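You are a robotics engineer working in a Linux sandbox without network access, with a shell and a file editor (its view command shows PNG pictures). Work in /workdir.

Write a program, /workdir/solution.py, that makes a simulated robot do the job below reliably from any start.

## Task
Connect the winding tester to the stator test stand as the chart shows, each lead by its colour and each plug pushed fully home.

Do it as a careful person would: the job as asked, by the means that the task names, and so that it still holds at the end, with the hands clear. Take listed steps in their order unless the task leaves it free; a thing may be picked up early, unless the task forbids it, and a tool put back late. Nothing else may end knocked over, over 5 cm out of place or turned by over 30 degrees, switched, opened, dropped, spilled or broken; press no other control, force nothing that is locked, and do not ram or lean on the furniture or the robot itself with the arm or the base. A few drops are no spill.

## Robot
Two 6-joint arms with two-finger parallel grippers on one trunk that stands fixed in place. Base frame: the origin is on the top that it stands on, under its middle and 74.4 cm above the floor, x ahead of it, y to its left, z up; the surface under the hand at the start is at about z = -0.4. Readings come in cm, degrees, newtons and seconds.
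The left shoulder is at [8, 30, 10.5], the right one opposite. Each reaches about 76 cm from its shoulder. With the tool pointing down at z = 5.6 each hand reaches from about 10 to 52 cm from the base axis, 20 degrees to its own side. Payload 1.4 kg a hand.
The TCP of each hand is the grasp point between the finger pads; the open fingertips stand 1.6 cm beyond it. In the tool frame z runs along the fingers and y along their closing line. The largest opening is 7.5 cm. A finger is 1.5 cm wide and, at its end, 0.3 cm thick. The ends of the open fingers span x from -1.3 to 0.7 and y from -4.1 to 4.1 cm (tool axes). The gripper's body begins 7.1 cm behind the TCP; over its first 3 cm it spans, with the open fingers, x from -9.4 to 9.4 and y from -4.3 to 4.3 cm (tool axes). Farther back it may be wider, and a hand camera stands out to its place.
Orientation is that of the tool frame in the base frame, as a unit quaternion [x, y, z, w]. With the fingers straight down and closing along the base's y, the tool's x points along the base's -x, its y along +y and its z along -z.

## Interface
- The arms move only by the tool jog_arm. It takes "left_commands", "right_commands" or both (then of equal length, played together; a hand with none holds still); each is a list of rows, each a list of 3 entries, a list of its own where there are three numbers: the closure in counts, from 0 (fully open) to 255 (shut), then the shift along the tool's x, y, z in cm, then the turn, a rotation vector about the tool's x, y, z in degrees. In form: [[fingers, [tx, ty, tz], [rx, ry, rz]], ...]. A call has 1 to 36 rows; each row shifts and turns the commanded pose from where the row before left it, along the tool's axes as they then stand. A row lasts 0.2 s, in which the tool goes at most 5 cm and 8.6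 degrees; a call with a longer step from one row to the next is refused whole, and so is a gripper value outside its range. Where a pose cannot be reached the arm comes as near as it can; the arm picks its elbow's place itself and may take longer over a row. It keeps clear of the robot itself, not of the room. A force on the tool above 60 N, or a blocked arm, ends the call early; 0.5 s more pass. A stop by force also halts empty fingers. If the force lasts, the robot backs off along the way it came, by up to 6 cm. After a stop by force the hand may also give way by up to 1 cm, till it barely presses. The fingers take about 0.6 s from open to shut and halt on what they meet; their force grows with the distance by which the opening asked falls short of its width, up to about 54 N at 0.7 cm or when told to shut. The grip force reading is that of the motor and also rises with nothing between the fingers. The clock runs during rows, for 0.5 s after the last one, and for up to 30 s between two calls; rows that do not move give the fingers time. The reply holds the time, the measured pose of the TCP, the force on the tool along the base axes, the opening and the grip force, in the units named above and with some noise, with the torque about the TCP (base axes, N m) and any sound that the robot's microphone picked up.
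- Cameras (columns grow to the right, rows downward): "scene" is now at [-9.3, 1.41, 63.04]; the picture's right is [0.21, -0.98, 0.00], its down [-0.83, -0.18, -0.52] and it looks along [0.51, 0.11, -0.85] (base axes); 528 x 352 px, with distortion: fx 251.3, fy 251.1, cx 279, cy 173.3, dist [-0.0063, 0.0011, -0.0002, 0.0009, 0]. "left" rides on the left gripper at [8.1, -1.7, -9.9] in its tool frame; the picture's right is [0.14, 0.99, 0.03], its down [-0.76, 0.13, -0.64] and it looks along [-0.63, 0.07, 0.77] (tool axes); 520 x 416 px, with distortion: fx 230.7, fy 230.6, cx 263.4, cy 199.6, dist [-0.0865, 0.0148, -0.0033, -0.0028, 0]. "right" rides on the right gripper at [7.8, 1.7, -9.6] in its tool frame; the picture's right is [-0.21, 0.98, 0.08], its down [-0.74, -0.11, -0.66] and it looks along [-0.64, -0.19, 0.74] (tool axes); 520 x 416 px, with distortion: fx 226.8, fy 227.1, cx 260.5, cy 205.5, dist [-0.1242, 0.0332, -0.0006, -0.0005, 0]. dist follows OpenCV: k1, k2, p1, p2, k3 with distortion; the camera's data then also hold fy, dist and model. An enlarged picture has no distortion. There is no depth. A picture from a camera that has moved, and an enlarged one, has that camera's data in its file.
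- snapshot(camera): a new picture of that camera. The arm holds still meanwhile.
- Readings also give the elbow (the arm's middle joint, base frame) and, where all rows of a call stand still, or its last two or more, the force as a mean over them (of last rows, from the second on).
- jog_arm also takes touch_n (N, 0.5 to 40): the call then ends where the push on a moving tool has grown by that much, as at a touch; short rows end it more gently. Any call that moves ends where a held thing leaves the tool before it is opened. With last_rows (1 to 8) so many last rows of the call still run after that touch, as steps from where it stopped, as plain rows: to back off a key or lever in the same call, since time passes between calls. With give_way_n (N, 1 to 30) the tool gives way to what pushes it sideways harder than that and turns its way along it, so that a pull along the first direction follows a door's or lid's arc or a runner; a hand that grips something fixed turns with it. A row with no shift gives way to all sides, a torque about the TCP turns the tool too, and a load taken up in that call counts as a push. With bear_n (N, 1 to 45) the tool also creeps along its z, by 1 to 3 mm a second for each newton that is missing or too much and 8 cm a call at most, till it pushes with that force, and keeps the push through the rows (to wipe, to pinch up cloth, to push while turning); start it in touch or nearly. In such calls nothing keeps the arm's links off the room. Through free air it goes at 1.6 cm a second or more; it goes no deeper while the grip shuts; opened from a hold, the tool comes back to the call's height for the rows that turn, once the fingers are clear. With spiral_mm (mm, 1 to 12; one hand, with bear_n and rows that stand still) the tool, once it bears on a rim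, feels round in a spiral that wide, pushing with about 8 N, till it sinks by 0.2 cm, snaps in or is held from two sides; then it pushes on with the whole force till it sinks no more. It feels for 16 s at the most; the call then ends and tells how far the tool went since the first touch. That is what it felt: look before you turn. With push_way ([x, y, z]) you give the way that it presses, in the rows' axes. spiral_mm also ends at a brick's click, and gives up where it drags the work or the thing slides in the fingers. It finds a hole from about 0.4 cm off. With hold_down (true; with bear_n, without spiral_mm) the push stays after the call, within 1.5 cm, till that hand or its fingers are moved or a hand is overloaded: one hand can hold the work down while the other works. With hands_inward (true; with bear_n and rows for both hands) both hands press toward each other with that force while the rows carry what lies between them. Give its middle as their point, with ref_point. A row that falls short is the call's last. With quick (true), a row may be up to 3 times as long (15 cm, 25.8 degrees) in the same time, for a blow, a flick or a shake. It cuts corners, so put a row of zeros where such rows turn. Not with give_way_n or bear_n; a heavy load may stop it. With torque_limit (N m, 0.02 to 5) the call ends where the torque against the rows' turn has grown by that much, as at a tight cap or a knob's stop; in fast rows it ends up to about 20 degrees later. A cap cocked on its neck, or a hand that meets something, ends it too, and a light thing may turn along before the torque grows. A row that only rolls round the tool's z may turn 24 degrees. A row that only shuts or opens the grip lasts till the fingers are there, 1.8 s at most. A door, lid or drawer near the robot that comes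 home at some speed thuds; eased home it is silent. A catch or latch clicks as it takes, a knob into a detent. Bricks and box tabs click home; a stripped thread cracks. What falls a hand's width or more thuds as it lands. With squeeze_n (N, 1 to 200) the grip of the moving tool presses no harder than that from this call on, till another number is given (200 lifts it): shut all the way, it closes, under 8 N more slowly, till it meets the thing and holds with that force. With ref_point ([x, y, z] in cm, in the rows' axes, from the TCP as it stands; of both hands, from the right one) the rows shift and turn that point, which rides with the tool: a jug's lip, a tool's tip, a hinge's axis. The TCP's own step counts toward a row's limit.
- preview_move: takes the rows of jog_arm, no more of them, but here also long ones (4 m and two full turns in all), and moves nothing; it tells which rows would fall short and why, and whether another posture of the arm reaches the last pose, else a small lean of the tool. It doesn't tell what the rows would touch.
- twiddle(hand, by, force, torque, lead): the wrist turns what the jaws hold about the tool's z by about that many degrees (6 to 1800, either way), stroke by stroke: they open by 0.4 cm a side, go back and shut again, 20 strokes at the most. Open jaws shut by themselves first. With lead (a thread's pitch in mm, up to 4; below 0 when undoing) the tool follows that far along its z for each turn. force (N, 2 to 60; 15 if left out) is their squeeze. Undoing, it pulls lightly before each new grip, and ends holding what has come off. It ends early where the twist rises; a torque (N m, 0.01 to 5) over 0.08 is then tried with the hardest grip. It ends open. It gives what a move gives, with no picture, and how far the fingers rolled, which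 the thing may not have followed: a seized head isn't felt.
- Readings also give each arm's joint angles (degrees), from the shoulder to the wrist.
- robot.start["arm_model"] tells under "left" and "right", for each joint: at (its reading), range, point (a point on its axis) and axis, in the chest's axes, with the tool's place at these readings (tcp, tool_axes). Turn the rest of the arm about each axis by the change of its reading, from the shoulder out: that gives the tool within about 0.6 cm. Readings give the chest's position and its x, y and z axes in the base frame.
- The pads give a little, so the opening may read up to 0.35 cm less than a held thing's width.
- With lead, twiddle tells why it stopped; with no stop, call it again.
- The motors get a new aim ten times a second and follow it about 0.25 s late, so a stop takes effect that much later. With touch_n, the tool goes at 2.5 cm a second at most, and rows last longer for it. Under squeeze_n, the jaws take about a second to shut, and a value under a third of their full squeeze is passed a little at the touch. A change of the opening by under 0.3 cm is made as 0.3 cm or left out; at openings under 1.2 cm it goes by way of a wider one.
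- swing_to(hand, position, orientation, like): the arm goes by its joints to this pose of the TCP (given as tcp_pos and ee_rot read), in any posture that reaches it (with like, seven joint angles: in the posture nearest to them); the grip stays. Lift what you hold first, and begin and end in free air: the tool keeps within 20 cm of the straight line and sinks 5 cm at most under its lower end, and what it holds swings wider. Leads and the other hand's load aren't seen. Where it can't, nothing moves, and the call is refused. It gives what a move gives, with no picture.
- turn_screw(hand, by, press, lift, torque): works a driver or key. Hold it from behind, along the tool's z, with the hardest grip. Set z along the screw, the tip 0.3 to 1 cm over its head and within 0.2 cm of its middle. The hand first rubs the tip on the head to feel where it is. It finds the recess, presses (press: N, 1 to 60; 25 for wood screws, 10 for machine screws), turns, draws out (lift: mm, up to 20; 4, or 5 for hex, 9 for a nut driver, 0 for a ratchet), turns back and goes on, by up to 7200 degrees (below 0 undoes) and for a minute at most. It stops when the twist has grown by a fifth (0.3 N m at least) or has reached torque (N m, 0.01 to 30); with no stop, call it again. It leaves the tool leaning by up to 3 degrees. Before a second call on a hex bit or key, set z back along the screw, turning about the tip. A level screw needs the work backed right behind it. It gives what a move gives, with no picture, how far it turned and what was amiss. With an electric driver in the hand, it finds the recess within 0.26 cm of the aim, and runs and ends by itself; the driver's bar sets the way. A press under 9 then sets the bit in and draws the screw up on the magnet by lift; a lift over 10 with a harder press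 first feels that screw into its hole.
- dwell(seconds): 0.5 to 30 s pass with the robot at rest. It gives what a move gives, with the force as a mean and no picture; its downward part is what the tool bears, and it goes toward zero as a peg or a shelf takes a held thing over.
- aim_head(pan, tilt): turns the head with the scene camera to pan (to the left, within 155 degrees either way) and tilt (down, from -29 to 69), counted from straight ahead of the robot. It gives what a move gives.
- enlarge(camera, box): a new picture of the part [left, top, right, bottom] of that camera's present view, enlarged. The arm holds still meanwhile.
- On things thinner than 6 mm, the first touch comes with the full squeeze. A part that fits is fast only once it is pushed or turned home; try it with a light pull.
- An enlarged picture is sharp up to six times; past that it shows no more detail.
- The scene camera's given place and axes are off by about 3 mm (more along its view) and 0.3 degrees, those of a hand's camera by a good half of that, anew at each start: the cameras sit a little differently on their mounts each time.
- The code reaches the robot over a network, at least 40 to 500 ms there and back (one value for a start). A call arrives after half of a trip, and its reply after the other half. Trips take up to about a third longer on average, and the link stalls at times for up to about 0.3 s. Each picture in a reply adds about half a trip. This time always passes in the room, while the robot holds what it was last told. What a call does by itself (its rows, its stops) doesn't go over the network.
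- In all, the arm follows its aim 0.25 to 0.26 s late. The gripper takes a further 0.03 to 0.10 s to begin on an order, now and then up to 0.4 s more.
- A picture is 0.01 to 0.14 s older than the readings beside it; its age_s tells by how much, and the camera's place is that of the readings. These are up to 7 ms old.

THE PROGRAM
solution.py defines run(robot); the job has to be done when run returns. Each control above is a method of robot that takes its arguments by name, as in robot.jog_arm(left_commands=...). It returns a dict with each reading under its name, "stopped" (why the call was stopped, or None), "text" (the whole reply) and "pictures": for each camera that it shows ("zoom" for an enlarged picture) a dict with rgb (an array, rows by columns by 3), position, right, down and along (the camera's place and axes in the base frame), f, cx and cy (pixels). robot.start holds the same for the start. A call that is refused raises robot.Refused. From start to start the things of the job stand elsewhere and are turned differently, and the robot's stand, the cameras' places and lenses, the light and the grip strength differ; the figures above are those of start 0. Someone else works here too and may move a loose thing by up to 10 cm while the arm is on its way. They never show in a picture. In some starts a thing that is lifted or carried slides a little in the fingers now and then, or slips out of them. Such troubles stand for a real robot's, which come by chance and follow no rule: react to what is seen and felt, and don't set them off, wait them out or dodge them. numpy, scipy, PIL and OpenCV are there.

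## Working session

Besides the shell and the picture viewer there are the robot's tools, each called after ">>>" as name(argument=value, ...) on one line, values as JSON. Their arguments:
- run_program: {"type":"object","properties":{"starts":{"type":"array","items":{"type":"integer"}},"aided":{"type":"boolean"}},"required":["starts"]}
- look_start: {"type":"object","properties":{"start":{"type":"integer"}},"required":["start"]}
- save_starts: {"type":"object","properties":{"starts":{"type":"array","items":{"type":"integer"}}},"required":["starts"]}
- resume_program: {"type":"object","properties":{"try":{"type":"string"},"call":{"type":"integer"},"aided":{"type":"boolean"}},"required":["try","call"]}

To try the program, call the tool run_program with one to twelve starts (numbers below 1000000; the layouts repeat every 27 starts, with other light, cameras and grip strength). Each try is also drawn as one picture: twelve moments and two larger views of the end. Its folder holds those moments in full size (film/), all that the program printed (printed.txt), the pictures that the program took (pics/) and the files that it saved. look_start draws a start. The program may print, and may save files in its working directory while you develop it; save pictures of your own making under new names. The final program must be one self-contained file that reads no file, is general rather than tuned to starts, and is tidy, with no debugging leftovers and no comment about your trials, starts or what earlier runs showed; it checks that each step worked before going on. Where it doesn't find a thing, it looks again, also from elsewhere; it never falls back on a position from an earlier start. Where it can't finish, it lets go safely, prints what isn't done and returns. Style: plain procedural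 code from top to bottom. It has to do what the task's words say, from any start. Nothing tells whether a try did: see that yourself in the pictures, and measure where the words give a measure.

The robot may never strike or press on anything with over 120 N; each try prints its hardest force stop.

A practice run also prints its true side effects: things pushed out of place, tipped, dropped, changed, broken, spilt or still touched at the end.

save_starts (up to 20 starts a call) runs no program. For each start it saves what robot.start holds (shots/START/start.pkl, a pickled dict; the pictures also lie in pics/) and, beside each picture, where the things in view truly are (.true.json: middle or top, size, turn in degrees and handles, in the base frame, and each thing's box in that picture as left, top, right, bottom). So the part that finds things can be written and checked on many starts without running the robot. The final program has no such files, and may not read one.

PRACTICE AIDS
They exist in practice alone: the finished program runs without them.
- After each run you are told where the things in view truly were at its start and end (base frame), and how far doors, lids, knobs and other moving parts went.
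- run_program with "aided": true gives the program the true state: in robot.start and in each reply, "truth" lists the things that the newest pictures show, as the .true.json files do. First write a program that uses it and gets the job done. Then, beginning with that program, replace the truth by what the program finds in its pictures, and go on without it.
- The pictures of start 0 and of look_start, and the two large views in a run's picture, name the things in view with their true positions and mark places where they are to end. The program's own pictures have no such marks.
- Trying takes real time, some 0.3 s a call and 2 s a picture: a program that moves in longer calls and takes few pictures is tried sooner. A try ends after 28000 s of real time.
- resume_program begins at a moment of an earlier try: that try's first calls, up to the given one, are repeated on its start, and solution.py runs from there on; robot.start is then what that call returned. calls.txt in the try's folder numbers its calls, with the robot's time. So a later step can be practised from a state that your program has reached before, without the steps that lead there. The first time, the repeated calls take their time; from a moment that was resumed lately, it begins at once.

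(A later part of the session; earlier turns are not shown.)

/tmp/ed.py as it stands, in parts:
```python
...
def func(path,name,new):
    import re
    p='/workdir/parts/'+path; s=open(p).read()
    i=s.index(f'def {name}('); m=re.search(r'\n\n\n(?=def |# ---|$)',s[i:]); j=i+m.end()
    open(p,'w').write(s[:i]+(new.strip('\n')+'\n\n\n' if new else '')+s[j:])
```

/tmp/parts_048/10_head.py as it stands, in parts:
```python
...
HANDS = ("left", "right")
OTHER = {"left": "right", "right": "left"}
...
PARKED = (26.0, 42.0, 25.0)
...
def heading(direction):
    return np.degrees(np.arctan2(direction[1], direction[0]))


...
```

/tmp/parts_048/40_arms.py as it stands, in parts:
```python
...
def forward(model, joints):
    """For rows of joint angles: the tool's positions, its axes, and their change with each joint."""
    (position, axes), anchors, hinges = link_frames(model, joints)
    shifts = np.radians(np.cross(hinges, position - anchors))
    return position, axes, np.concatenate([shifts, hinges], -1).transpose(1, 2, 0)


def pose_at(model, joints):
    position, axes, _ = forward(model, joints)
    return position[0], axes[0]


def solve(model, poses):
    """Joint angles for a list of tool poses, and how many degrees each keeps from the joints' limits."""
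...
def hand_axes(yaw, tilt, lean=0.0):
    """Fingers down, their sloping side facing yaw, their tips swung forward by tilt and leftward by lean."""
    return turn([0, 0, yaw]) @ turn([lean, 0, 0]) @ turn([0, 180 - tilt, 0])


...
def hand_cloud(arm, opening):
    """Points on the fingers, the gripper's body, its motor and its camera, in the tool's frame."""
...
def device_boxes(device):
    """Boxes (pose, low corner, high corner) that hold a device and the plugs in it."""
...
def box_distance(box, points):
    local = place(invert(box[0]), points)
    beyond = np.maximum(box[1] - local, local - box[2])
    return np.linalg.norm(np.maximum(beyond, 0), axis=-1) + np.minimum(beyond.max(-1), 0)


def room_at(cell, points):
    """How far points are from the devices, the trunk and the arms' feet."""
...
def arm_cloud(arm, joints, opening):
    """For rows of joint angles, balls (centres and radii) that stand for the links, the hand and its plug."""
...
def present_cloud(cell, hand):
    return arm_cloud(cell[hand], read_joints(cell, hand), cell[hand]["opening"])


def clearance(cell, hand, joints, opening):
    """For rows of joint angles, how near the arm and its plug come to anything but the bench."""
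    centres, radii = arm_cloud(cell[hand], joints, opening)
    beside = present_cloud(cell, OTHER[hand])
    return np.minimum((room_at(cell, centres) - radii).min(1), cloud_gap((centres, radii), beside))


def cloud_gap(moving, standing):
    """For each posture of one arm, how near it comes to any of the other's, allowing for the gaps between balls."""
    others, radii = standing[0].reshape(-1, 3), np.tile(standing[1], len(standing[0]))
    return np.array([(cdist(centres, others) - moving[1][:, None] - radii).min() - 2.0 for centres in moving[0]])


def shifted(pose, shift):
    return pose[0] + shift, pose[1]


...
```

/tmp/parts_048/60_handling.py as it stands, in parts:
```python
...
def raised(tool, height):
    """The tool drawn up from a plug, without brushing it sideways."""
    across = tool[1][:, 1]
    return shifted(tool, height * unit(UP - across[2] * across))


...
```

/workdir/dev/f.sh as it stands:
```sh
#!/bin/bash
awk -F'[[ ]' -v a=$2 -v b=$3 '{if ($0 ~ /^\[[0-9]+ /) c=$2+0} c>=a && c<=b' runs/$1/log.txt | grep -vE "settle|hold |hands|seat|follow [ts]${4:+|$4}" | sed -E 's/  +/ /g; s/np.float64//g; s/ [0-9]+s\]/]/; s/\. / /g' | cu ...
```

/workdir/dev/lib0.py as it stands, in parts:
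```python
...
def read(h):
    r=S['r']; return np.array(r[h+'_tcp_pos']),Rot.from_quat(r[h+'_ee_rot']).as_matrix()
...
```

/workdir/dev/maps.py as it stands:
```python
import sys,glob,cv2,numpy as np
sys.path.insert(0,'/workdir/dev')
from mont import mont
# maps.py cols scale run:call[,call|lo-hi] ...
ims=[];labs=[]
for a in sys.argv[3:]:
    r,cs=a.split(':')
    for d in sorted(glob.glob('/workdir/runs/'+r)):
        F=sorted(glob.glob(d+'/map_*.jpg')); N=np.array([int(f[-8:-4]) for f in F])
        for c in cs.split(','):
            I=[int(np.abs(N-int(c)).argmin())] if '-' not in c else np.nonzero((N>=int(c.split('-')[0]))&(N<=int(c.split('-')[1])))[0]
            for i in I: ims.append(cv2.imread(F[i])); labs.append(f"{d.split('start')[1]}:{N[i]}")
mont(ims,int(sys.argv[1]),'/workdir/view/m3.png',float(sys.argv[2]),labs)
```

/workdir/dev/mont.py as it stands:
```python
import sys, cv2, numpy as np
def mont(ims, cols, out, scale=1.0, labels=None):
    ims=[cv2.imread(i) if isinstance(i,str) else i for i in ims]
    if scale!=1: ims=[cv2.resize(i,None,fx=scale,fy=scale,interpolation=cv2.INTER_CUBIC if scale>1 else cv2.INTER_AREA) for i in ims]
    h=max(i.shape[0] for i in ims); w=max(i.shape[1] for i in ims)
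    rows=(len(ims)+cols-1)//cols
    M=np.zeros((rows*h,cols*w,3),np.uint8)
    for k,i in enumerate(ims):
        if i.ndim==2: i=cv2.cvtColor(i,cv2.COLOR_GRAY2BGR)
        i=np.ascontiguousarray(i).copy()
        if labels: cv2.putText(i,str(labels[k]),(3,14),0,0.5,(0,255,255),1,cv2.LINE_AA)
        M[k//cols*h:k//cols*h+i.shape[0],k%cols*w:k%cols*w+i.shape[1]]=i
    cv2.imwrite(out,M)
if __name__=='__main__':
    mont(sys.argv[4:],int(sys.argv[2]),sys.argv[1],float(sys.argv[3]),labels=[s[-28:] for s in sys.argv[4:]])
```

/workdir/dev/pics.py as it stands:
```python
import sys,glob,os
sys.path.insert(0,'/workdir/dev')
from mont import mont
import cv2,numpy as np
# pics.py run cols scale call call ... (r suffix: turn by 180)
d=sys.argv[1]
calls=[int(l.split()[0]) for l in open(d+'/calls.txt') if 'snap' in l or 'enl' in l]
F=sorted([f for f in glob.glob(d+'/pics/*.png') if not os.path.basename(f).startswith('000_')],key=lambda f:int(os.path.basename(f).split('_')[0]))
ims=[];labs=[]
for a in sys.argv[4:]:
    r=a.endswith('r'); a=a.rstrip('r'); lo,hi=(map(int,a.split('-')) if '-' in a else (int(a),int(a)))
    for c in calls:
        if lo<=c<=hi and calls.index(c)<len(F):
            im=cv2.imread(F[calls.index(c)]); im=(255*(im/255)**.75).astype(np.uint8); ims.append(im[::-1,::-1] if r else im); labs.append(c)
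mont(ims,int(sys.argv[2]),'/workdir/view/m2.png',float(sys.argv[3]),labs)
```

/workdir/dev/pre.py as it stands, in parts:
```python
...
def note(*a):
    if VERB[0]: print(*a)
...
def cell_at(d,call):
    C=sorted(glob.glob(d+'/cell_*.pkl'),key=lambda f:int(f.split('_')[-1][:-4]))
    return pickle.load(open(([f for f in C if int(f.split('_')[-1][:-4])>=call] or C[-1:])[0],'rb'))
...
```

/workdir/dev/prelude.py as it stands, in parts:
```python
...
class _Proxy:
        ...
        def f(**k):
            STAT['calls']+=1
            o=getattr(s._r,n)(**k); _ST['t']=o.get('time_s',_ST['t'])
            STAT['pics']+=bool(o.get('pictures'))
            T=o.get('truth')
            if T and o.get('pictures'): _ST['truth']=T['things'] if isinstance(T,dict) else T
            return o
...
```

View /workdir/view/m3.png

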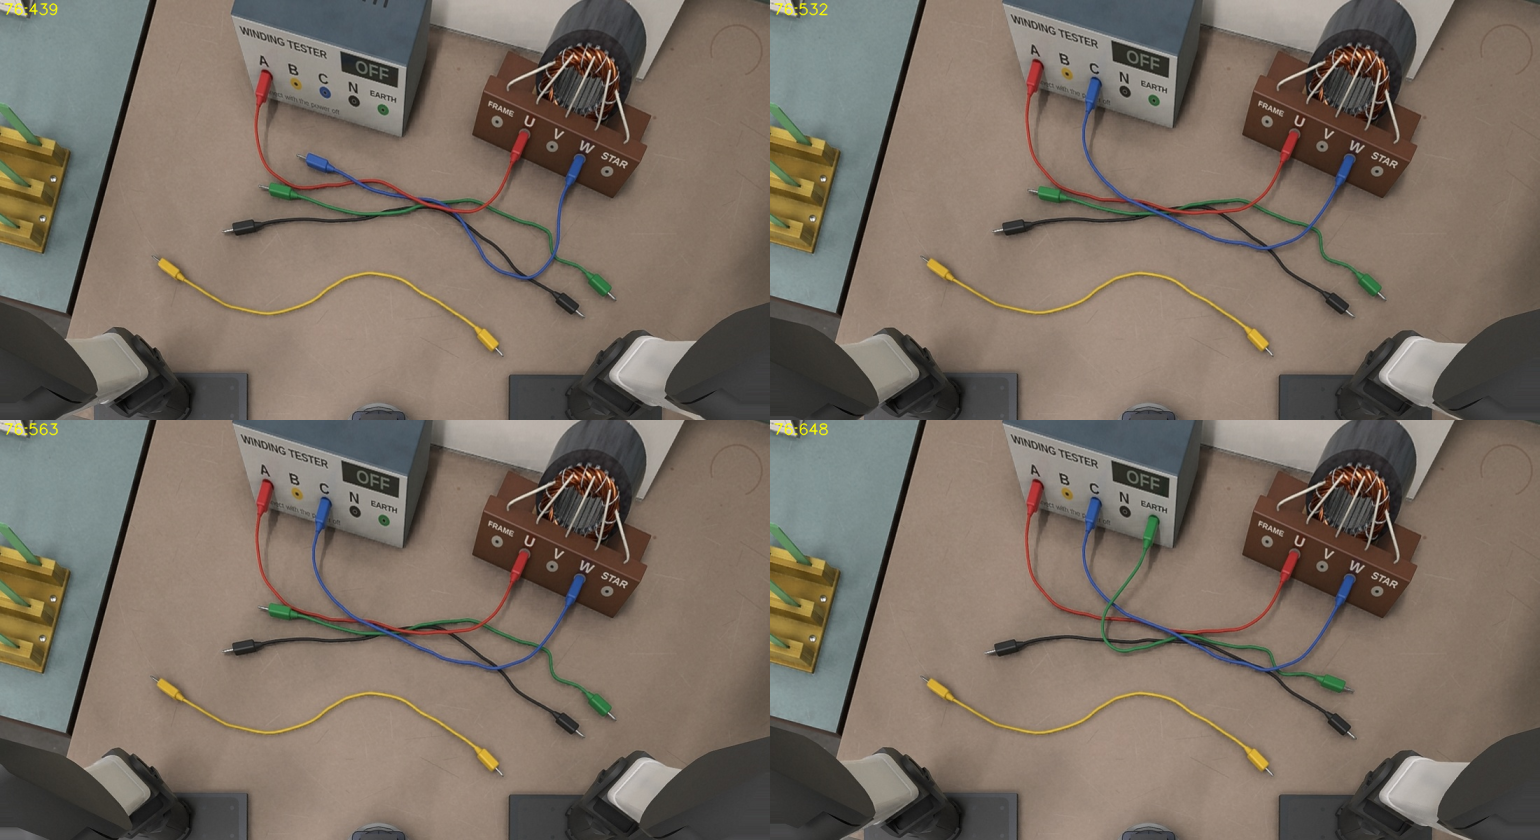

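```bash
cd /workdir && python3 dev/maps.py 3 0.45 048_start76:63,216,291,740,824,910,977,1046,1135
```

```text
(no output)
```

View /workdir/view/m3.png

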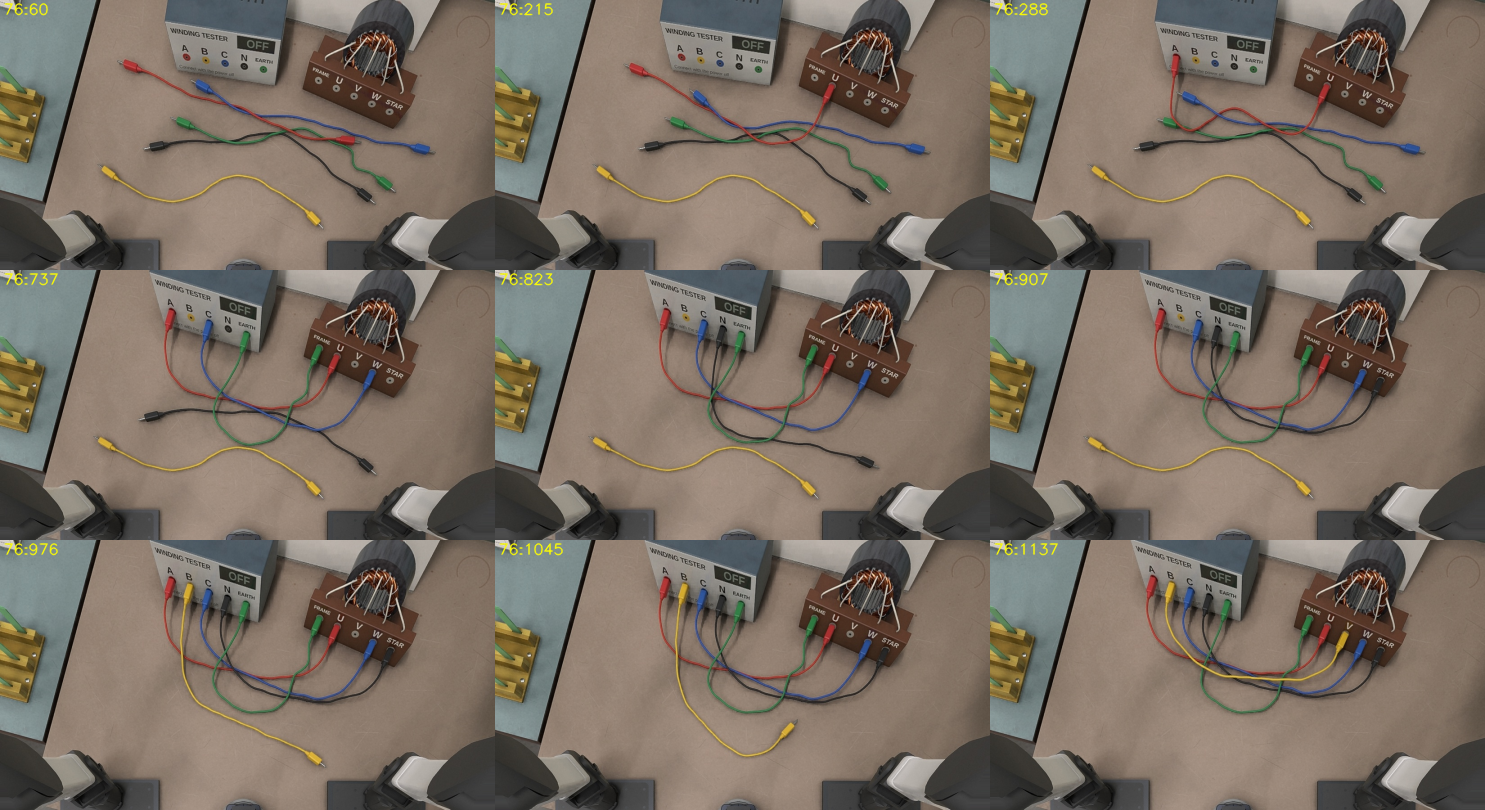

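```bash
cd /workdir && python3 dev/maps.py 3 0.45 048_start76:331,384,440; bash dev/f.sh 048_start76 400 432 | cut -c1-220; python3 dev/pics.py runs/048_start76 1 2 411
```

```text
[400] line [-0.02 0.11 -0.06]
[401] drive r 4 q [ 17 -7 137 21 116 33.] lead [-0.39 0.66 -0.83 -1.16 -0.7 -0.47] tcp [35.97, -26.21, 3.48] F [-3.4, 0.5, -1.2] w 1.30
[401] gentle 0.01 5.90
[402] drive r 4 q [ 17 -7 137 21 116 33.] lead [-0.39 0.65 -0.82 -1.16 -0.7 -0.37] tcp [35.97, -26.22, 3.48] F [-2.0, 0.3, 0.0] w 1.22
[404] travel left -1.33 0 2.66 [ 49.71 -21.54 13.33]
[405] drive l 33 q [35 78 20 -5 20 4.] lead [ 0.08 -1.09 5.35 -2.24 -0.74 0.23] tcp [50.65, -20.48, 13.88] F [-2.7, 1.3, 1.7] w 7.44
[406] drive l 13 q [ 35 76 31 -17 20 5.] lead [ 0.41 -1.12 2.61 0.67 -0.41 -0.31] tcp [50.38, -20.68, 10.69] F [7.0, -4.0, -1.0] w 7.44
[407] drive l 5 q [ 35 76 31 -16 20 6.] lead [ 0.26 -1.24 2.88 1.33 0.01 -0.03] tcp [50.53, -20.42, 10.54] F [0.7, -0.3, 1.0] w 7.44
[408] drive l 5 q [ 35 76 31 -15 20 6.] lead [ 0.56 0.06 3.44 -0.58 0.03 -0.18] tcp [50.31, -20.5, 10.26] F [5.8, -3.3, 3.7] w 7.44
[408] pinch [0.26 0.11 0.85]
[409] drive l 4 q [ 35 76 31 -16 20 6.] lead [ 0.66 0.01 3.26 -0.09 0.27 -0.09] tcp [50.35, -20.42, 10.2] F [-5.9, 5.2, 2.5] w 4.37
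[410] drive l 3 q [ 35 76 32 -16 19 6.] lead [ 0.91 0.87 2.09 2.83 -2.44 -0.31] tcp [50.1, -20.49, 10.19] F [4.7, -2.4, 4.2] w 4.37
[410] bear 3.00 [-0.01 0.12 0.79] [4.7, -2.4, 4.2]
[410] !! P0
[413] drive l 3 q [ 35 76 31 -15 19 6.] lead [ 1.3 1.34 2.81 3.72 -4.32 0.41] tcp [50.03, -20.49, 10.14] F [-1.2, 3.3, 4.7] w 4.36
[413] bear 5.00 [-0.08 0.09 0.73] [-1.2, 3.3, 4.7]
[414] drive r 26 q [ 17 -6 136 21 116 33.] lead [-1.01 -0.22 0.58 -4.11 0.8 -0.32] tcp [36.21, -26.35, 3.5] F [-2.3, 5.7, 4.2] w 1.22
[415] PUSH blue stand 5 [ 1.39 -0.01 -0.01] [ 0.05 -0.08 -0.1 ] [-0.9 0.2 -0.4] first [ 1.2 0 -0.01]
[416] drive r 26 q [ 16 -6 135 22 116 32.] lead [-0.96 -0.28 0.95 -4.88 1.33 -0.38] tcp [36.34, -26.4, 3.53] F [-0.9, 6.5, 3.3] w 1.22
[417] PUSH blue stand 5 [ 1.52 -0.01 -0.02] [0.01 0.01 0.07] [-0.9 0.7 -0.3] first [ 1.2 0 -0.01]
[418] drive r 26 q [ 16 -6 135 21 116 32.] lead [-1.12 -0.25 0.61 -4.29 0.83 -0.44] tcp [36.52, -26.48, 3.47] F [-2.4, 5.7, 4.1] w 1.22
[419] PUSH blue stand 5 [ 1.7 -0.01 -0.02] [ 0.02 -0.02 -0 ] [-0.9 0.3 -0.4] first [ 1.2 0 -0.01]
[420] SAYS heard: snap
[420] drive r 26 q [ 16 -5 135 21 116 32.] lead [-1.26 -0.34 0.82 -4.67 0.66 -0.22] tcp [36.67, -26.56, 3.48] F [-1.4, 5.6, 2.9] w 1.22
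[421] PUSH blue stand 5 [ 1.86 -0.01 -0.03] [ 0.01 -0.01 0.17] [-1.3 0.2 -0.4] first [ 1.2 0 -0.01]
[421] SNAP blue stand 5x4
[422] drive r 2 q [ 16 -5 135 21 116 32.] lead [-0.7 -0.04 0.48 -2.87 0.7 -0.13] tcp [36.65, -26.54, 3.48] F [-1.8, 3.1, 3.2] w 1.22
[423] drive l 3 q [ 35 76 31 -14 19 5.] lead [ 1.03 0.6 3.19 0.92 -2.19 0.87] tcp [50.19, -20.38, 10.2] F [-5.0, 5.2, 2.0] w 4.34
[423] bear 3.00 [0.03 0.26 0.79] [-5.0, 5.2, 2.0]
[424] drive r 2 q [ 16 -5 135 21 116 32.] lead [-0.26 0.25 -0.04 -0.09 0.02 0.1 ] tcp [36.61, -26.48, 3.47] F [-0.2, -0.3, 1.6] w 1.22
[425] drive l 5 q [ 35 76 30 -14 19 4.] lead [ 0.34 0.2 0.46 -0.3 -0.21 0.4 ] tcp [50.48, -20.21, 10.33] F [-4.5, 3.4, 0.8] w 4.34
[426] drive l 4 q [ 35 77 29 -13 19 4.] lead [ 0.44 0.08 2.17 -1.48 -0.25 0.61] tcp [50.66, -20.18, 11.05] F [-8.7, 6.2, 0.7] w 7.45
[426] travel left -1.36 0 13.91 [26 42 25.]
[427] drive l 29 q [-32 -22 98 73 88 4.] lead [-0.25 0.51 -1.98 -0.11 0.23 -0.13] tcp [25.89, 41.43, 24.09] F [-2.0, 0.0, -3.2] w 7.45
[427] PLUGGED blue stand True
[428] drive r 2 q [ 16 -5 135 21 116 32.] lead [-0.12 0.25 -0.05 -0 -0.01 0 ] tcp [36.58, -26.47, 3.48] F [-0.1, 0.6, 0.6] w 1.22
[429] drive r 4 q [ 16 -5 135 21 116 32.] lead [-0.06 0.23 -0.01 -0.06 0.02 -0.01] tcp [36.58, -26.49, 3.48] F [-1.2, -1.0, -0.1] w 2.62
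[430] drive r 7 q [ 20 -13 130 36 118 35.] lead [ 0.5 -0.68 -0.24 0.12 0.99 0.65] tcp [34.29, -25.57, 8.08] F [0.7, -1.7, -3.0] w 2.62
[430] travel right 0.93 0 15.19 [ 26 -42 25.]
[431] drive r 9 q [-31 -23 96 73 90 -2.] lead [ 0.6 -0.51 -0.04 0.6 -0.51 0.09] tcp [25.91, -41.89, 24.88] F [0.3, 0.7, -2.8] w 2.62
```

View /workdir/view/m3.png

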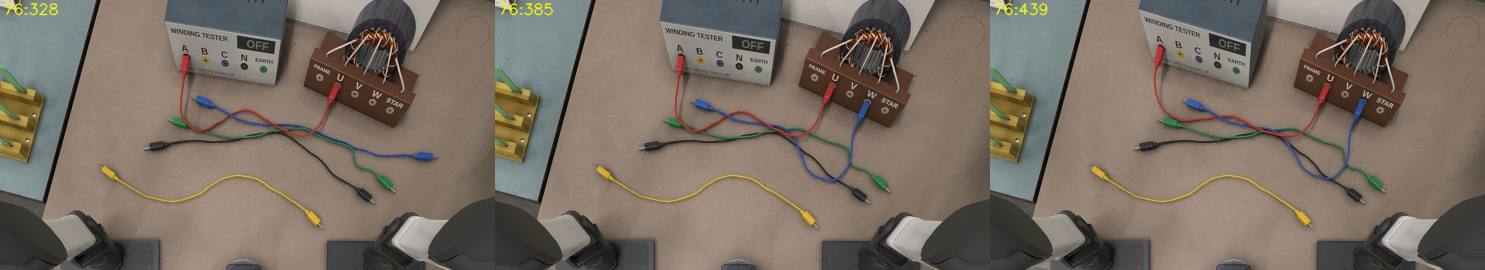

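View /workdir/view/m2.png

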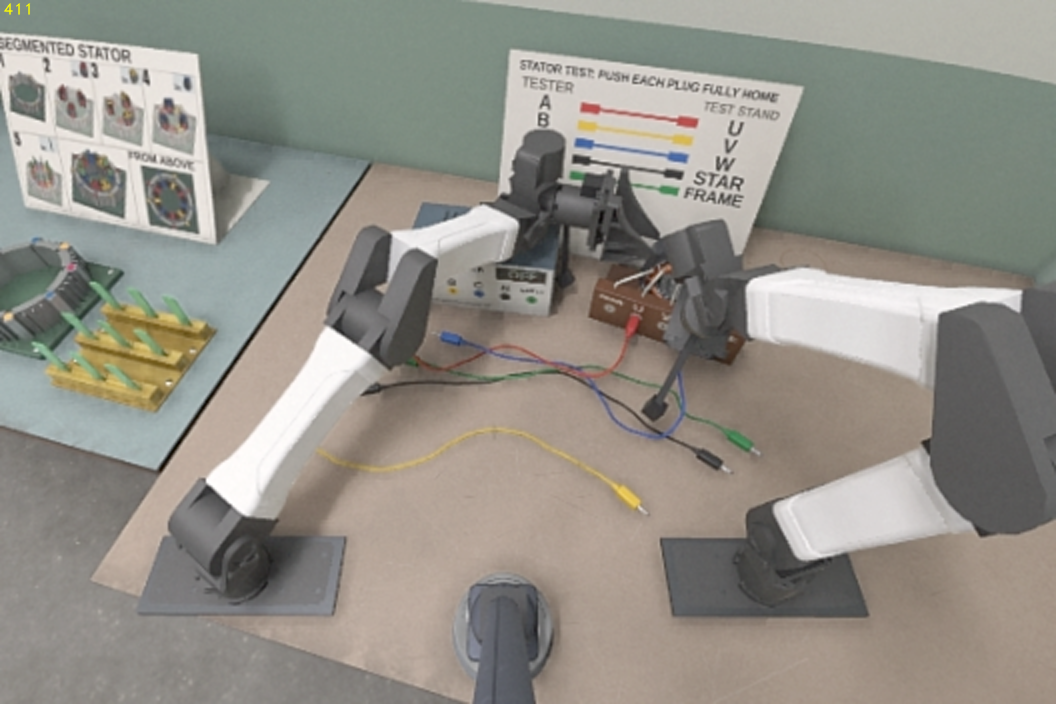

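```bash
cd /workdir && cat dev/pre.py; ls runs/048_start76/*.pkl runs/048_start76/ | head -40; cat dev/f.sh; grep -h "travel" runs/04[4-8]_start*/log.txt 2>/dev/null | awk '{if ($4<-0.3) print}' | head -5
```

```text
import pickle,sys,json,os,glob,time
sys.path.insert(0,'/workdir/dev')
import numpy as np, cv2
from mont import mont
np.set_printoptions(precision=2,suppress=True,linewidth=200)
STAT={}; VERB=[True]; KEPT=[]
def note(*a):
    if VERB[0]: print(*a)
def keep(kind,**k): KEPT.append(dict(k,kind=kind))
for f in sorted(glob.glob('/workdir/parts/*.py')): exec(compile(open(f).read(),f,'exec'))
def bgr(im): return np.ascontiguousarray(np.clip(im,0,255).astype(np.uint8)[...,::-1])
def draw_fit(k,size=240,span=3.2,gain=1.0):
    v=k['view']; c=project(v,k['pose'][0]); per=v['f'][0]/((k['pose'][0]-v['pose'][0])@v['pose'][1][:,2]); z=size/(2*span*per)
    M=np.array([[z,0,size/2-z*c[0]],[0,z,size/2-z*c[1]]])
    im=bgr(255*(np.clip(cv2.warpAffine(v['image'],M,(size,size),flags=cv2.INTER_CUBIC),0,255)/255)**gain); T=lambda p:tuple(((np.asarray(p)*z+M[:,2])*16).round().astype(int).tolist())
    pts,_=outline(v,k['pose'],plug_cloud(k['scale']))
    for p in project(v,place(k['pose'],pts)): cv2.circle(im,T(p),8,(255,255,255),-1,cv2.LINE_AA,4)
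    for p,w in zip(k['edges'],k['weight']):
        if w>.3: cv2.circle(im,T(p),8,(255,0,255),-1,cv2.LINE_AA,4)
    cv2.circle(im,T(project(v,place(k['pose'],[(PLUG_HALF[0]+PIN_LENGTH)*k['scale'],0,0]))),32,(255,255,0),1,cv2.LINE_AA,4)
    return im
def load_run(d):
    K=pickle.load(open(d+'/kept.pkl','rb'))
    return K
def pic_file(d,i):
    return sorted([f for f in glob.glob(d+'/pics/*.png') if not os.path.basename(f).startswith('000_')],key=lambda f:int(os.path.basename(f).split('_')[0]))[i-1+int(os.environ.get('OFF',0))]
def with_image(d,v):
    if 'image' not in v: v['image']=cv2.imread(pic_file(d,v['id']))[...,::-1].astype(np.float32)
    return v
def keep_map(image): pass
def checkpoint(cell): pass
def amend(**k): KEPT[-1].update(k)

def pic_view(f):
    j=json.load(open(f[:-4]+'.json')); j['rgb']=cv2.imread(f)[...,::-1]; return as_view(j)
def call_pics(d):
    calls=[int(l.split()[0]) for l in open(d+'/calls.txt') if 'snap' in l or 'enl' in l]
    F=sorted([f for f in glob.glob(d+'/pics/*.png') if not os.path.basename(f).startswith('000_')],key=lambda f:int(os.path.basename(f).split('_')[0]))
    return dict(zip(calls,F[int(os.environ.get('OFF',0)):]))
def cell_at(d,call):
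    C=sorted(glob.glob(d+'/cell_*.pkl'),key=lambda f:int(f.split('_')[-1][:-4]))
    return pickle.load(open(([f for f in C if int(f.split('_')[-1][:-4])>=call] or C[-1:])[0],'rb'))
def remap(d,call):
    global scan_bench,keep_map
    call=min((int(f[-8:-4]) for f in glob.glob(d+'/map_*.jpg')),key=lambda c:abs(c-call))
    P=call_pics(d); cell=cell_at(d,call); got=[]
    scan_bench=lambda cell:[pic_view(P[c]) for c in range(call-5,call+1)]; keep_map=got.append
    map_leads(cell); return cell,got[0]
runs/048_start76/cell_1006.pkl
runs/048_start76/cell_1045.pkl
runs/048_start76/cell_1137.pkl
runs/048_start76/cell_134.pkl
runs/048_start76/cell_215.pkl
runs/048_start76/cell_288.pkl
runs/048_start76/cell_328.pkl
runs/048_start76/cell_385.pkl
runs/048_start76/cell_439.pkl
runs/048_start76/cell_532.pkl
runs/048_start76/cell_563.pkl
runs/048_start76/cell_60.pkl
runs/048_start76/cell_648.pkl
runs/048_start76/cell_737.pkl
runs/048_start76/cell_823.pkl
runs/048_start76/cell_907.pkl
runs/048_start76/cell_976.pkl
runs/048_start76/kept.pkl

runs/048_start76/:
calls.txt
cell_1006.pkl
cell_1045.pkl
cell_1137.pkl
cell_134.pkl
cell_215.pkl
cell_288.pkl
cell_328.pkl
cell_385.pkl
cell_439.pkl
cell_532.pkl
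cell_563.pkl
cell_60.pkl
cell_648.pkl
cell_737.pkl
cell_823.pkl
cell_907.pkl
cell_976.pkl
film
film.png
#!/bin/bash
awk -F'[[ ]' -v a=$2 -v b=$3 '{if ($0 ~ /^\[[0-9]+ /) c=$2+0} c>=a && c<=b' runs/$1/log.txt | grep -vE "settle|hold |hands|seat|follow [ts]${4:+|$4}" | sed -E 's/  +/ /g; s/np.float64//g; s/ [0-9]+s\]/]/; s/\. / /g' | cut -c1-170
```

```bash
cd /workdir && grep -H "travel" runs/04[1-8]_start*/log.txt | sed -E 's/\[ *([0-9]+) +[0-9]+s\]/\1/' | awk '{for(i=1;i<=NF;i++) if($i=="travel"){ if ($(i+2)<-0.3) print}}' | sed 's/runs.//; s/.log.txt//' | cut -c1-120; grep -h travel runs/04[1-8]_start*/log.txt | wc -l
cat > /tmp/a.py <<'E'
exec(open('/workdir/dev/pre.py').read())
cell=cell_at('runs/048_start76',385)
arm=cell['left']
print({k:(d['pose'][0],heading(d['pose'][1][:,0])) for k,d in cell['devices'].items()})
now=np.array([35,77,29,-13,19,4.]); 
here=pose_at(arm['fitted'],now); goal=np.array(PARKED), hand_axes(30,35)
for rise, back in ((0, 0), (3, 0), (2, 4), (7, 0), (6, 7), (12, 0), (12, 7), (18, 0)):
    top = min(here[0][2], goal[0][2]) + rise
    vias = [shifted(pose, [-back, 0, max(top - pose[0][2], 0)]) for pose in (here, goal)] if rise else []
    path, room = solve(arm["fitted"], vias + [goal])
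    path[room < 0] = np.clip(path[room < 0], *(arm["model"]["range"] + [3, -3]).T)
    fine = np.concatenate([np.linspace(first, last, 25) for first, last in zip([now, *path], path)])
    c,r=arm_cloud(arm,fine,7.5); d=room_at(cell,c)-r
    i,j=np.unravel_index(d.argmin(),d.shape)
    dt=np.min([box_distance(b,c) for b in device_boxes(cell['devices']['tester'])],0)-r
    print(rise,back,room.round(),path[0].round(),'min',d.min().round(2),'start',d[0].min().round(2),i,j,'tester',dt.min().round(2),dt[0].min().round(2),np.unravel_index(dt.argmin(),dt.shape))
print(len(hand_cloud(arm,7.5)), arm['mount'][0])
E
python3 /tmp/a.py
```

```text
041_start35:1213   travel left -0.42 0 9.90 [ 53.81 -20.91  18.11]
041_start35:1240   travel left -0.36 0 17.45 [26. 42. 25.]
041_start35:1667   travel left -0.75 0 8.24 [ 53.96 -20.89  18.19]
041_start35:1690   travel left -0.69 0 17.45 [26. 42. 25.]
042_start49:372   travel left -1.05 0 10.17 [ 49.28 -21.99  14.05]
042_start49:410   travel left -2.48 0 14.59 [26. 42. 25.]
042_start49:413   travel left -1.17 0 14.59 [26. 42. 25.]
042_start57:302   travel left -0.44 0 17.23 [ 49.14 -22.92  16.82]
042_start57:444   travel left -0.43 0 8.49 [ 50.44 -22.98  16.82]
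043_start56:594   travel right -0.52 0 12.70 [18.35  8.    6.97]
044_start54:64   travel left -1.30 0 14.64 [ 28.15 -29.65   6.63]
044_start58:149   travel right -1.21 0 14.45 [24.42 28.84  6.63]
044_start60:745   travel left -0.48 0 59.02 [36.93  7.74  6.61]
044_start68:1151   travel left -0.34 0 15.92 [26. 42. 25.]
045_start80:173   travel right -0.31 0 10.30 [30.54 27.89  6.63]
048_start76:404   travel left -1.33 0 2.66 [ 49.71 -21.54  13.33]
048_start76:426   travel left -1.36 0 13.91 [26. 42. 25.]
048_start76:894   travel left -0.70 0 13.91 [26. 42. 25.]
048_start76:1116   travel left -0.51 0 13.91 [26. 42. 25.]
048_start80:705   travel right -0.42 0 51.60 [ 34.24 -13.71   7.06]
048_start84:284   travel left -0.49 0 16.52 [ 32.31 -29.42   6.5 ]
048_start84:1312   travel left -0.44 0 6.66 [ 52.49 -22.41  16.63]
048_start85:167   travel right -0.62 0 58.80 [38.21 -2.5   7.03]
3951
{'tester': (array([47.24,  3.85,  3.05]), np.float64(-9.10555955394124)), 'stand': (array([ 40.74, -23.65,   3.05]), np.float64(-24.99799599467321))}
0 0 [14.] [-33. -23.  97.  74.  88.   4.] min -3.32 start -0.45 2 79 tester -3.32 0.33 (np.int64(2), np.int64(79))
3 0 [-90.  14.  14.] [35. 77. 27. -6. 19.  4.] min -4.12 start -0.45 27 83 tester -4.12 0.33 (np.int64(27), np.int64(83))
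2 4 [19. 10. 14.] [ 37.  61.  56. -24.  21.   4.] min -3.65 start -0.45 27 83 tester -3.65 0.33 (np.int64(27), np.int64(83))
7 0 [-90.  14.  14.] [35. 67. 32. -6. 19.  4.] min -0.59 start -0.45 6 1 tester -0.59 0.33 (np.int64(26), np.int64(83))
6 7 [21.  7. 14.] [ 39.  52.  64. -23.  23.   4.] min -1.12 start -0.45 5 1 tester -0.13 0.33 (np.int64(27), np.int64(83))
12 0 [-90.  14.  14.] [35. 74. 27. 12. 19.  4.] min -3.55 start -0.45 27 83 tester -3.55 0.33 (np.int64(27), np.int64(83))
12 7 [21.  7. 14.] [ 39.  50.  54. -11.  23.   4.] min -0.83 start -0.45 3 1 tester 0.33 0.33 (np.int64(0), np.int64(81))
18 0 [-90.   6.  14.] [35. 76. 27. 30. 19.  4.] min -2.22 start -0.45 24 95 tester -2.22 0.33 (np.int64(24), np.int64(95))
86 [ 7.41 -1.53 -9.7 ]
```

```bash
cd /workdir && cat > /tmp/e.py <<'E'
exec(open('/workdir/dev/ed.py').read())
func('40_arms.py','travel','''def routes(arm, now, goal):
    """Ways, each through a few joint angles, to a pose of the tool: over rising heights, then with the shoulder raised.

    A held plug goes over the cables, so that its pin doesn't scoop one up."""
    here = pose_at(arm["fitted"], now)
    for rise, back in ((4 if arm["held"] else 0, 0), (3, 0), (2, 4), (7, 0), (6, 7), (12, 0), (12, 7), (18, 0)):
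        top = min(here[0][2], goal[0][2]) + rise
        vias = [shifted(pose, [-back, 0, max(top - pose[0][2], 0)]) for pose in (here, goal)] if rise else []
        path, room = solve(arm["fitted"], vias + [goal])
        if room.min() >= 0:
            yield path
    for first, last in itertools.product((6, 13, 0, 20), repeat=2) if room[-1] >= 0 else ():
        yield np.array([now, path[-1], path[-1]]) - np.outer([first, last, 0], np.eye(6)[1])


def travel(cell, hand, goal, pace=3.5):
    """Takes the tool to a pose, on the first way that keeps clear. False if it didn't get there."""
    arm, now = cell[hand], read_joints(cell, hand)
    best = -np.inf, None
    for path in routes(arm, now, goal):
        fine = np.concatenate([np.linspace(first, last, 25) for first, last in zip([now, *path], path)])
        clear = clearance(cell, hand, fine, arm["opening"])
        heights = forward(arm["fitted"], fine)[0][:, 2]
        spare = min(clear.min() - min(2.5, clear[0], clear[-1]),
                    heights.min() - min(cell["table"] + 6, heights[0], heights[-1]))
        if spare > best[0]:
            best = spare, path
        if spare > -0.3:
            break
    note("  travel", hand, best[0], best[1] is not None and (best[1][0] - now).round(), goal[0])  #DBG
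    return best[0] > -2.0 and move(cell, hand, best[1], pace)
''')
E
python3 /tmp/e.py; cat > /tmp/a.py <<'E'
exec(open('/workdir/dev/pre.py').read())
import re
cases="041_start35:1213 041_start35:1240 041_start35:1667 041_start35:1690 042_start49:372 042_start49:410 042_start57:302 042_start57:444 043_start56:594 044_start54:64 044_start58:149 044_start60:745 044_start68:1151 045_start80:173 048_start76:404 048_start76:426 048_start76:894 048_start76:1116 048_start80:705 048_start84:284 048_start84:1312 048_start85:167".split()
for c in cases:
    d,call=c.split(':'); call=int(call); d='runs/'+d
    C=sorted(int(f.split('_')[-1][:-4]) for f in glob.glob(d+'/cell_*.pkl'))
    if not C: continue
    cell=cell_at(d,max([x for x in C if x<=call] or C[:1]))
    Q={};W={}; hand=None; goalq=None
    for l in open(d+'/log.txt'):
        m=re.match(r'\[(\d+) ',l)
        if not m: continue
        n=int(m[1]); m=re.search(r'drive (\w) \d+ q \[([^\]]*)\].* w (\S+)',l)
        if n==call and 'travel' in l: hand=l.split('travel')[1].split()[0]; old=l.split('travel')[1].split()[1]
        if m:
            h={'l':'left','r':'right'}[m[1]]; q=np.array(m[2].split(),float)
            if n<=call: Q[h]=q; W[h]=float(m[3])
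            elif h==hand: goalq=q; W[h]=float(m[3]); break
    for h in HANDS: cell[h]['opening']=W[h]
    read_joints=lambda cell,h:Q[h]
    got=[]
    move=lambda cell,h,path,pace: got.append(path)
    print(c,'old',old,end=' '); travel(cell,hand,pose_at(cell[hand]['fitted'],goalq))
    if got:
        fine = np.concatenate([np.linspace(first, last, 100) for first, last in zip([Q[hand], *got[0]], got[0])])
        ce,r=arm_cloud(cell[hand],fine,W[hand])
        for k,dv in cell['devices'].items():
            dt=(np.min([box_distance(b,ce) for b in device_boxes(dv)],0)-r).min(1); print('      ',k,dt[[0,-1]],dt.min().round(2),end='')
        g=cloud_gap((ce,r),present_cloud(cell,OTHER[hand])); print('  arm',g[[0,-1]],g.min().round(2))
E
python3 /tmp/a.py
```

```text
041_start35:1213 old -0.42   travel left 0.0 [-0. -0.  0. -0. -0. -0.] [ 53.69 -20.09  17.39]
       tester [33.02  0.87] 0.87       stand [55.28  2.7 ] 2.7  arm [40.    4.83] 4.83
041_start35:1240 old -0.36   travel left -0.2021997026563167 [  0.   3. -12.  10.   0.   0.] [26.16 42.4  25.78]
       tester [ 2.62 32.8 ] 1.8       stand [ 1.98 55.05] 1.98  arm [ 2.83 40.11] 2.83
041_start35:1667 old -0.75   travel left 0.03870596637932833 [ 0. -6.  0.  0.  0.  0.] [ 53.17 -20.91  19.44]
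       tester [32.74  2.54] 2.54       stand [55.07  3.77] 3.77  arm [37.8   3.94] 3.34
041_start35:1690 old -0.69   travel left -0.6870028986203915 [  0.   4. -14.  10.   0.   0.] [25.96 42.26 26.15]
       tester [ 2.5  32.91] 2.11       stand [ 2.08 55.21] 2.08  arm [ 2.16 37.54] 1.39
042_start49:372 old -1.05   travel left -0.19125681067587053 [-18.  -9.   3.   8. -10. -15.] [ 49.44 -21.81  13.18]
       tester [34.68  0.92] -0.26       stand [56.8  -0.47] -0.47  arm [40.58  4.75] -0.66
042_start49:410 old -2.48   travel left 0.0 [ 0. -6.  0.  0.  0.  0.] [26.34 42.05 24.35]
       tester [ 0.24 34.16] -0.05       stand [-0.15 56.46] -0.15  arm [ 2.18 41.21] 2.15
042_start57:302 old -0.44   travel left 0.0 [ 0. -6.  0.  0.  0.  0.] [ 49.32 -22.96  16.37]
       tester [30.96  2.23] 2.23       stand [54.78  1.94] 1.94  arm [36.01 23.56] 21.38
042_start57:444 old -0.43   travel left 0.0 [-18.  -9.   3.   8. -11. -15.] [ 50.81 -22.64  16.  ]
       tester [31.31  1.93] 1.93       stand [55.35  1.57] 1.57  arm [35.52 22.9 ] 16.75
043_start56:594 old -0.52   travel right 0.34488925543126037 [-0.  3. -2.  1. -1. -6.] [12.96 -6.77  6.4 ]
       tester [28.54 28.2 ] 28.2       stand [22.31 22.49] 22.31  arm [17.32 16.79] 16.79
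044_start54:64 old -1.30   travel left 0.373791935713383 [ 0. -6.  0.  0.  0.  0.] [ 28.94 -29.36   7.51]
       tester [31.1  23.66] 11.7       stand [51.85  8.69] 4.48  arm [35.36  2.87] 2.87
044_start58:149 old -1.21   travel right -0.2898437953141926 [ 0. -6.  0.  0.  0.  0.] [24.9  29.14  7.85]
       stand [27.84 29.44] 11.55       tester [43.07 12.21] 6.96  arm [35.24  2.7 ] 2.21
044_start60:745 old -0.48   travel left 0.0 [ 0. -1. -3.  4.  0.  0.] [16.08 16.08  8.09]
       tester [23.24 23.55] 23.24       stand [33.61 34.18] 33.61  arm [24.66 24.2 ] 24.2
044_start68:1151 old -0.34   travel left -0.11119289785691144 [  5. -20.  11.   9.   5.   0.] [26.61 42.61 24.91]
       tester [ 0.33 36.07] 0.33       stand [ 0.44 56.7 ] 0.19  arm [ 3.04 41.3 ] 0.27
045_start80:173 old -0.31   travel right 0.0 [101.  84. -64. -28.   9.  -7.] [30.07 27.91  7.23]
       tester [45.9  14.52] 2.67       stand [23.89 24.58] 6.07  arm [35.4   4.29] 4.29
048_start76:404 old -1.33   travel left -inf False [ 50.3  -21.39  13.9 ]
048_start76:426 old -1.36   travel left 0.0 [ 0. -6.  0.  0.  0.  0.] [26.54 41.94 24.14]
       tester [ 0.33 33.69] -0.83       stand [-0.47 56.4 ] -0.47  arm [ 2.81 41.07] 2.04
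048_start76:894 old -0.70   travel left 0.0 [ 0. -6.  0.  0.  0.  0.] [26.41 42.1  25.09]
       tester [ 3.93 34.66] 3.1       stand [ 1.01 56.9 ] 1.01  arm [ 4.45 41.11] 3.94
048_start76:1116 old -0.51   travel left -0.09223021495451933 [ 0. -6.  0.  0.  0.  0.] [26.55 42.19 25.65]
       tester [ 3.99 35.1 ] 2.6       stand [ 0.36 57.09] 0.36  arm [ 0.22 41.05] 0.13
048_start80:705 old -0.42   travel right 0.0 [ 0. -1. -3.  3.  0.  0.] [ 16.55 -15.15   8.86]
       tester [28.72 29.14] 28.72       stand [19.13 19.42] 19.13  arm [23.17 22.72] 22.72
048_start84:284 old -0.49   travel left -0.1205301985265721 [ 0. -6.  0.  0.  0.  0.] [ 32.54 -29.27   6.26]
       tester [33.07  9.58] 5.95       stand [54.56  3.52] 2.32  arm [35.97  8.32] 6.94
048_start84:1312 old -0.44   travel left 4.00762632243584 [-23.  -7.  -8.  14. -12. -17.] [16.93 42.23 29.35]
       tester [32.23 38.64] 32.23       stand [56.18 55.56] 55.56  arm [40.72 35.77] 35.77
048_start85:167 old -0.62   travel right 0.0 [-2. -2.  4. -0.  1.  2.] [25.41 26.83  6.38]
       stand [31.18 29.47] 29.47       tester [14.12 11.81] 11.81  arm [2.56 4.55] 2.56
```

```bash
cd /workdir && cat > /tmp/e.py <<'E'
exec(open('/workdir/dev/ed.py').read())
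func('40_arms.py','travel','''def travel(cell, hand, goal, pace=3.5):
    """Takes the tool to a pose, on the first way that is tight only near its ends. False if it didn't get there."""
    arm, now = cell[hand], read_joints(cell, hand)
    best = -np.inf, None
    for path in routes(arm, now, goal):
        fine = np.concatenate([np.linspace(first, last, 60) for first, last in zip([now, *path], path)])
        clear, points = clearance(cell, hand, fine, arm["opening"]), forward(arm["fitted"], fine)[0]
        needed = (clear[[0, -1]] + 0.3 * np.maximum(cdist(points, points[[0, -1]]) - 6, 0)).min(1)
        spare = min((clear - np.minimum(needed, 2.5)).min(),
                    points[:, 2].min() - min(cell["table"] + 6, *points[[0, -1], 2]))
        if spare > best[0]:
            best = spare, path
        if spare > -0.3:
            break
    note("  travel", hand, best[0], best[1] is not None and (best[1][0] - now).round(), goal[0])  #DBG
    return best[0] > -2.5 and move(cell, hand, best[1], pace)
''')
E
python3 /tmp/e.py; time python3 /tmp/a.py | cut -c1-110
```

```text
041_start35:1213 old -0.42   travel left 0.0 [-0. -0.  0. -0. -0. -0.] [ 53.69 -20.09  17.39]
       tester [33.02  0.87] 0.87       stand [55.28  2.7 ] 2.7  arm [40.    4.83] 4.83
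041_start35:1240 old -0.36   travel left 0.0 [ 0. -6.  0.  0.  0.  0.] [26.16 42.4  25.78]
       tester [ 2.62 32.8 ] 2.62       stand [ 1.98 55.05] 1.98  arm [ 2.83 40.11] 2.83
041_start35:1667 old -0.75   travel left 0.03870596637932833 [ 0. -6.  0.  0.  0.  0.] [ 53.17 -20.91  19.44]
       tester [32.74  2.54] 2.54       stand [55.07  3.77] 3.77  arm [37.8   3.94] 3.34
041_start35:1690 old -0.69   travel left -0.6870028986203915 [  0.   4. -14.  10.   0.   0.] [25.96 42.26 26.1
       tester [ 2.5  32.91] 2.11       stand [ 2.08 55.21] 2.08  arm [ 2.16 37.54] 1.39
042_start49:372 old -1.05   travel left 0.0 [ 0. -6.  0.  0.  0.  0.] [ 49.44 -21.81  13.18]
       tester [34.68  0.92] 0.92       stand [56.8  -0.47] -0.47  arm [40.58  4.75] 4.68
042_start49:410 old -2.48   travel left 0.0 [  0. -13.   0.   0.   0.   0.] [26.34 42.05 24.35]
       tester [ 0.24 34.16] 0.24       stand [-0.15 56.46] -0.15  arm [ 2.18 41.21] 2.15
042_start57:302 old -0.44   travel left 0.0 [ 0. -6.  0.  0.  0.  0.] [ 49.32 -22.96  16.37]
       tester [30.96  2.23] 2.23       stand [54.78  1.94] 1.94  arm [36.01 23.56] 21.38
042_start57:444 old -0.43   travel left -0.023844754406178836 [-18.  -9.   3.   8. -11. -15.] [ 50.81 -22.64  
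       tester [31.31  1.93] 1.93       stand [55.35  1.57] 1.57  arm [35.52 22.9 ] 16.75
043_start56:594 old -0.52   travel right 0.34488925543126037 [-0.  3. -2.  1. -1. -6.] [12.96 -6.77  6.4 ]
       tester [28.54 28.2 ] 28.2       stand [22.31 22.49] 22.31  arm [17.32 16.79] 16.79
044_start54:64 old -1.30   travel left 0.373791935713383 [ 0. -6.  0.  0.  0.  0.] [ 28.94 -29.36   7.51]
       tester [31.1  23.66] 11.7       stand [51.85  8.69] 4.48  arm [35.36  2.87] 2.87
044_start58:149 old -1.21   travel right -0.2898437953141926 [ 0. -6.  0.  0.  0.  0.] [24.9  29.14  7.85]
       stand [27.84 29.44] 11.55       tester [43.07 12.21] 6.96  arm [35.24  2.7 ] 2.21
044_start60:745 old -0.48   travel left 0.0 [ 0. -1. -3.  4.  0.  0.] [16.08 16.08  8.09]
       tester [23.24 23.55] 23.24       stand [33.61 34.18] 33.61  arm [24.66 24.2 ] 24.2
044_start68:1151 old -0.34   travel left 0.0 [ 0. -6.  0.  0.  0.  0.] [26.61 42.61 24.91]
       tester [ 0.33 36.07] 0.33       stand [ 0.44 56.7 ] 0.4  arm [ 3.04 41.3 ] 3.04
045_start80:173 old -0.31   travel right 0.0 [101.  84. -64. -28.   9.  -7.] [30.07 27.91  7.23]
       tester [45.9  14.52] 2.67       stand [23.89 24.58] 6.07  arm [35.4   4.29] 4.29
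048_start76:404 old -1.33   travel left -inf False [ 50.3  -21.39  13.9 ]
048_start76:426 old -1.36   travel left -0.026095341752387036 [  0. -13.   0.   0.   0.   0.] [26.54 41.94 24.
       tester [ 0.33 33.69] 0.33       stand [-0.47 56.4 ] -0.47  arm [ 2.81 41.07] 2.03
048_start76:894 old -0.70   travel left 0.0 [ 0. -6.  0.  0.  0.  0.] [26.41 42.1  25.09]
       tester [ 3.93 34.66] 3.1       stand [ 1.01 56.9 ] 1.01  arm [ 4.45 41.11] 3.94
048_start76:1116 old -0.51   travel left -0.09392248208970866 [ 0. -6.  0.  0.  0.  0.] [26.55 42.19 25.65]
       tester [ 3.99 35.1 ] 2.6       stand [ 0.36 57.09] 0.36  arm [ 0.22 41.05] 0.13
048_start80:705 old -0.42   travel right 0.0 [ 0. -1. -3.  3.  0.  0.] [ 16.55 -15.15   8.86]
       tester [28.72 29.14] 28.72       stand [19.13 19.42] 19.13  arm [23.17 22.72] 22.72
048_start84:284 old -0.49   travel left -0.13896244942118274 [ 0. -6.  0.  0.  0.  0.] [ 32.54 -29.27   6.26]
       tester [33.07  9.58] 5.95       stand [54.56  3.52] 2.32  arm [35.97  8.32] 6.94
048_start84:1312 old -0.44   travel left 4.00762632243584 [-23.  -7.  -8.  14. -12. -17.] [16.93 42.23 29.35]
       tester [32.23 38.64] 32.23       stand [56.18 55.56] 55.56  arm [40.72 35.77] 35.77
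048_start85:167 old -0.62   travel right 0.0 [-2. -2.  4. -0.  1.  2.] [25.41 26.83  6.38]
       stand [31.18 29.47] 29.47       tester [14.12 11.81] 11.81  arm [2.56 4.55] 2.56
real	0m3.832s
user	0m3.825s
sys	0m0.148s
```

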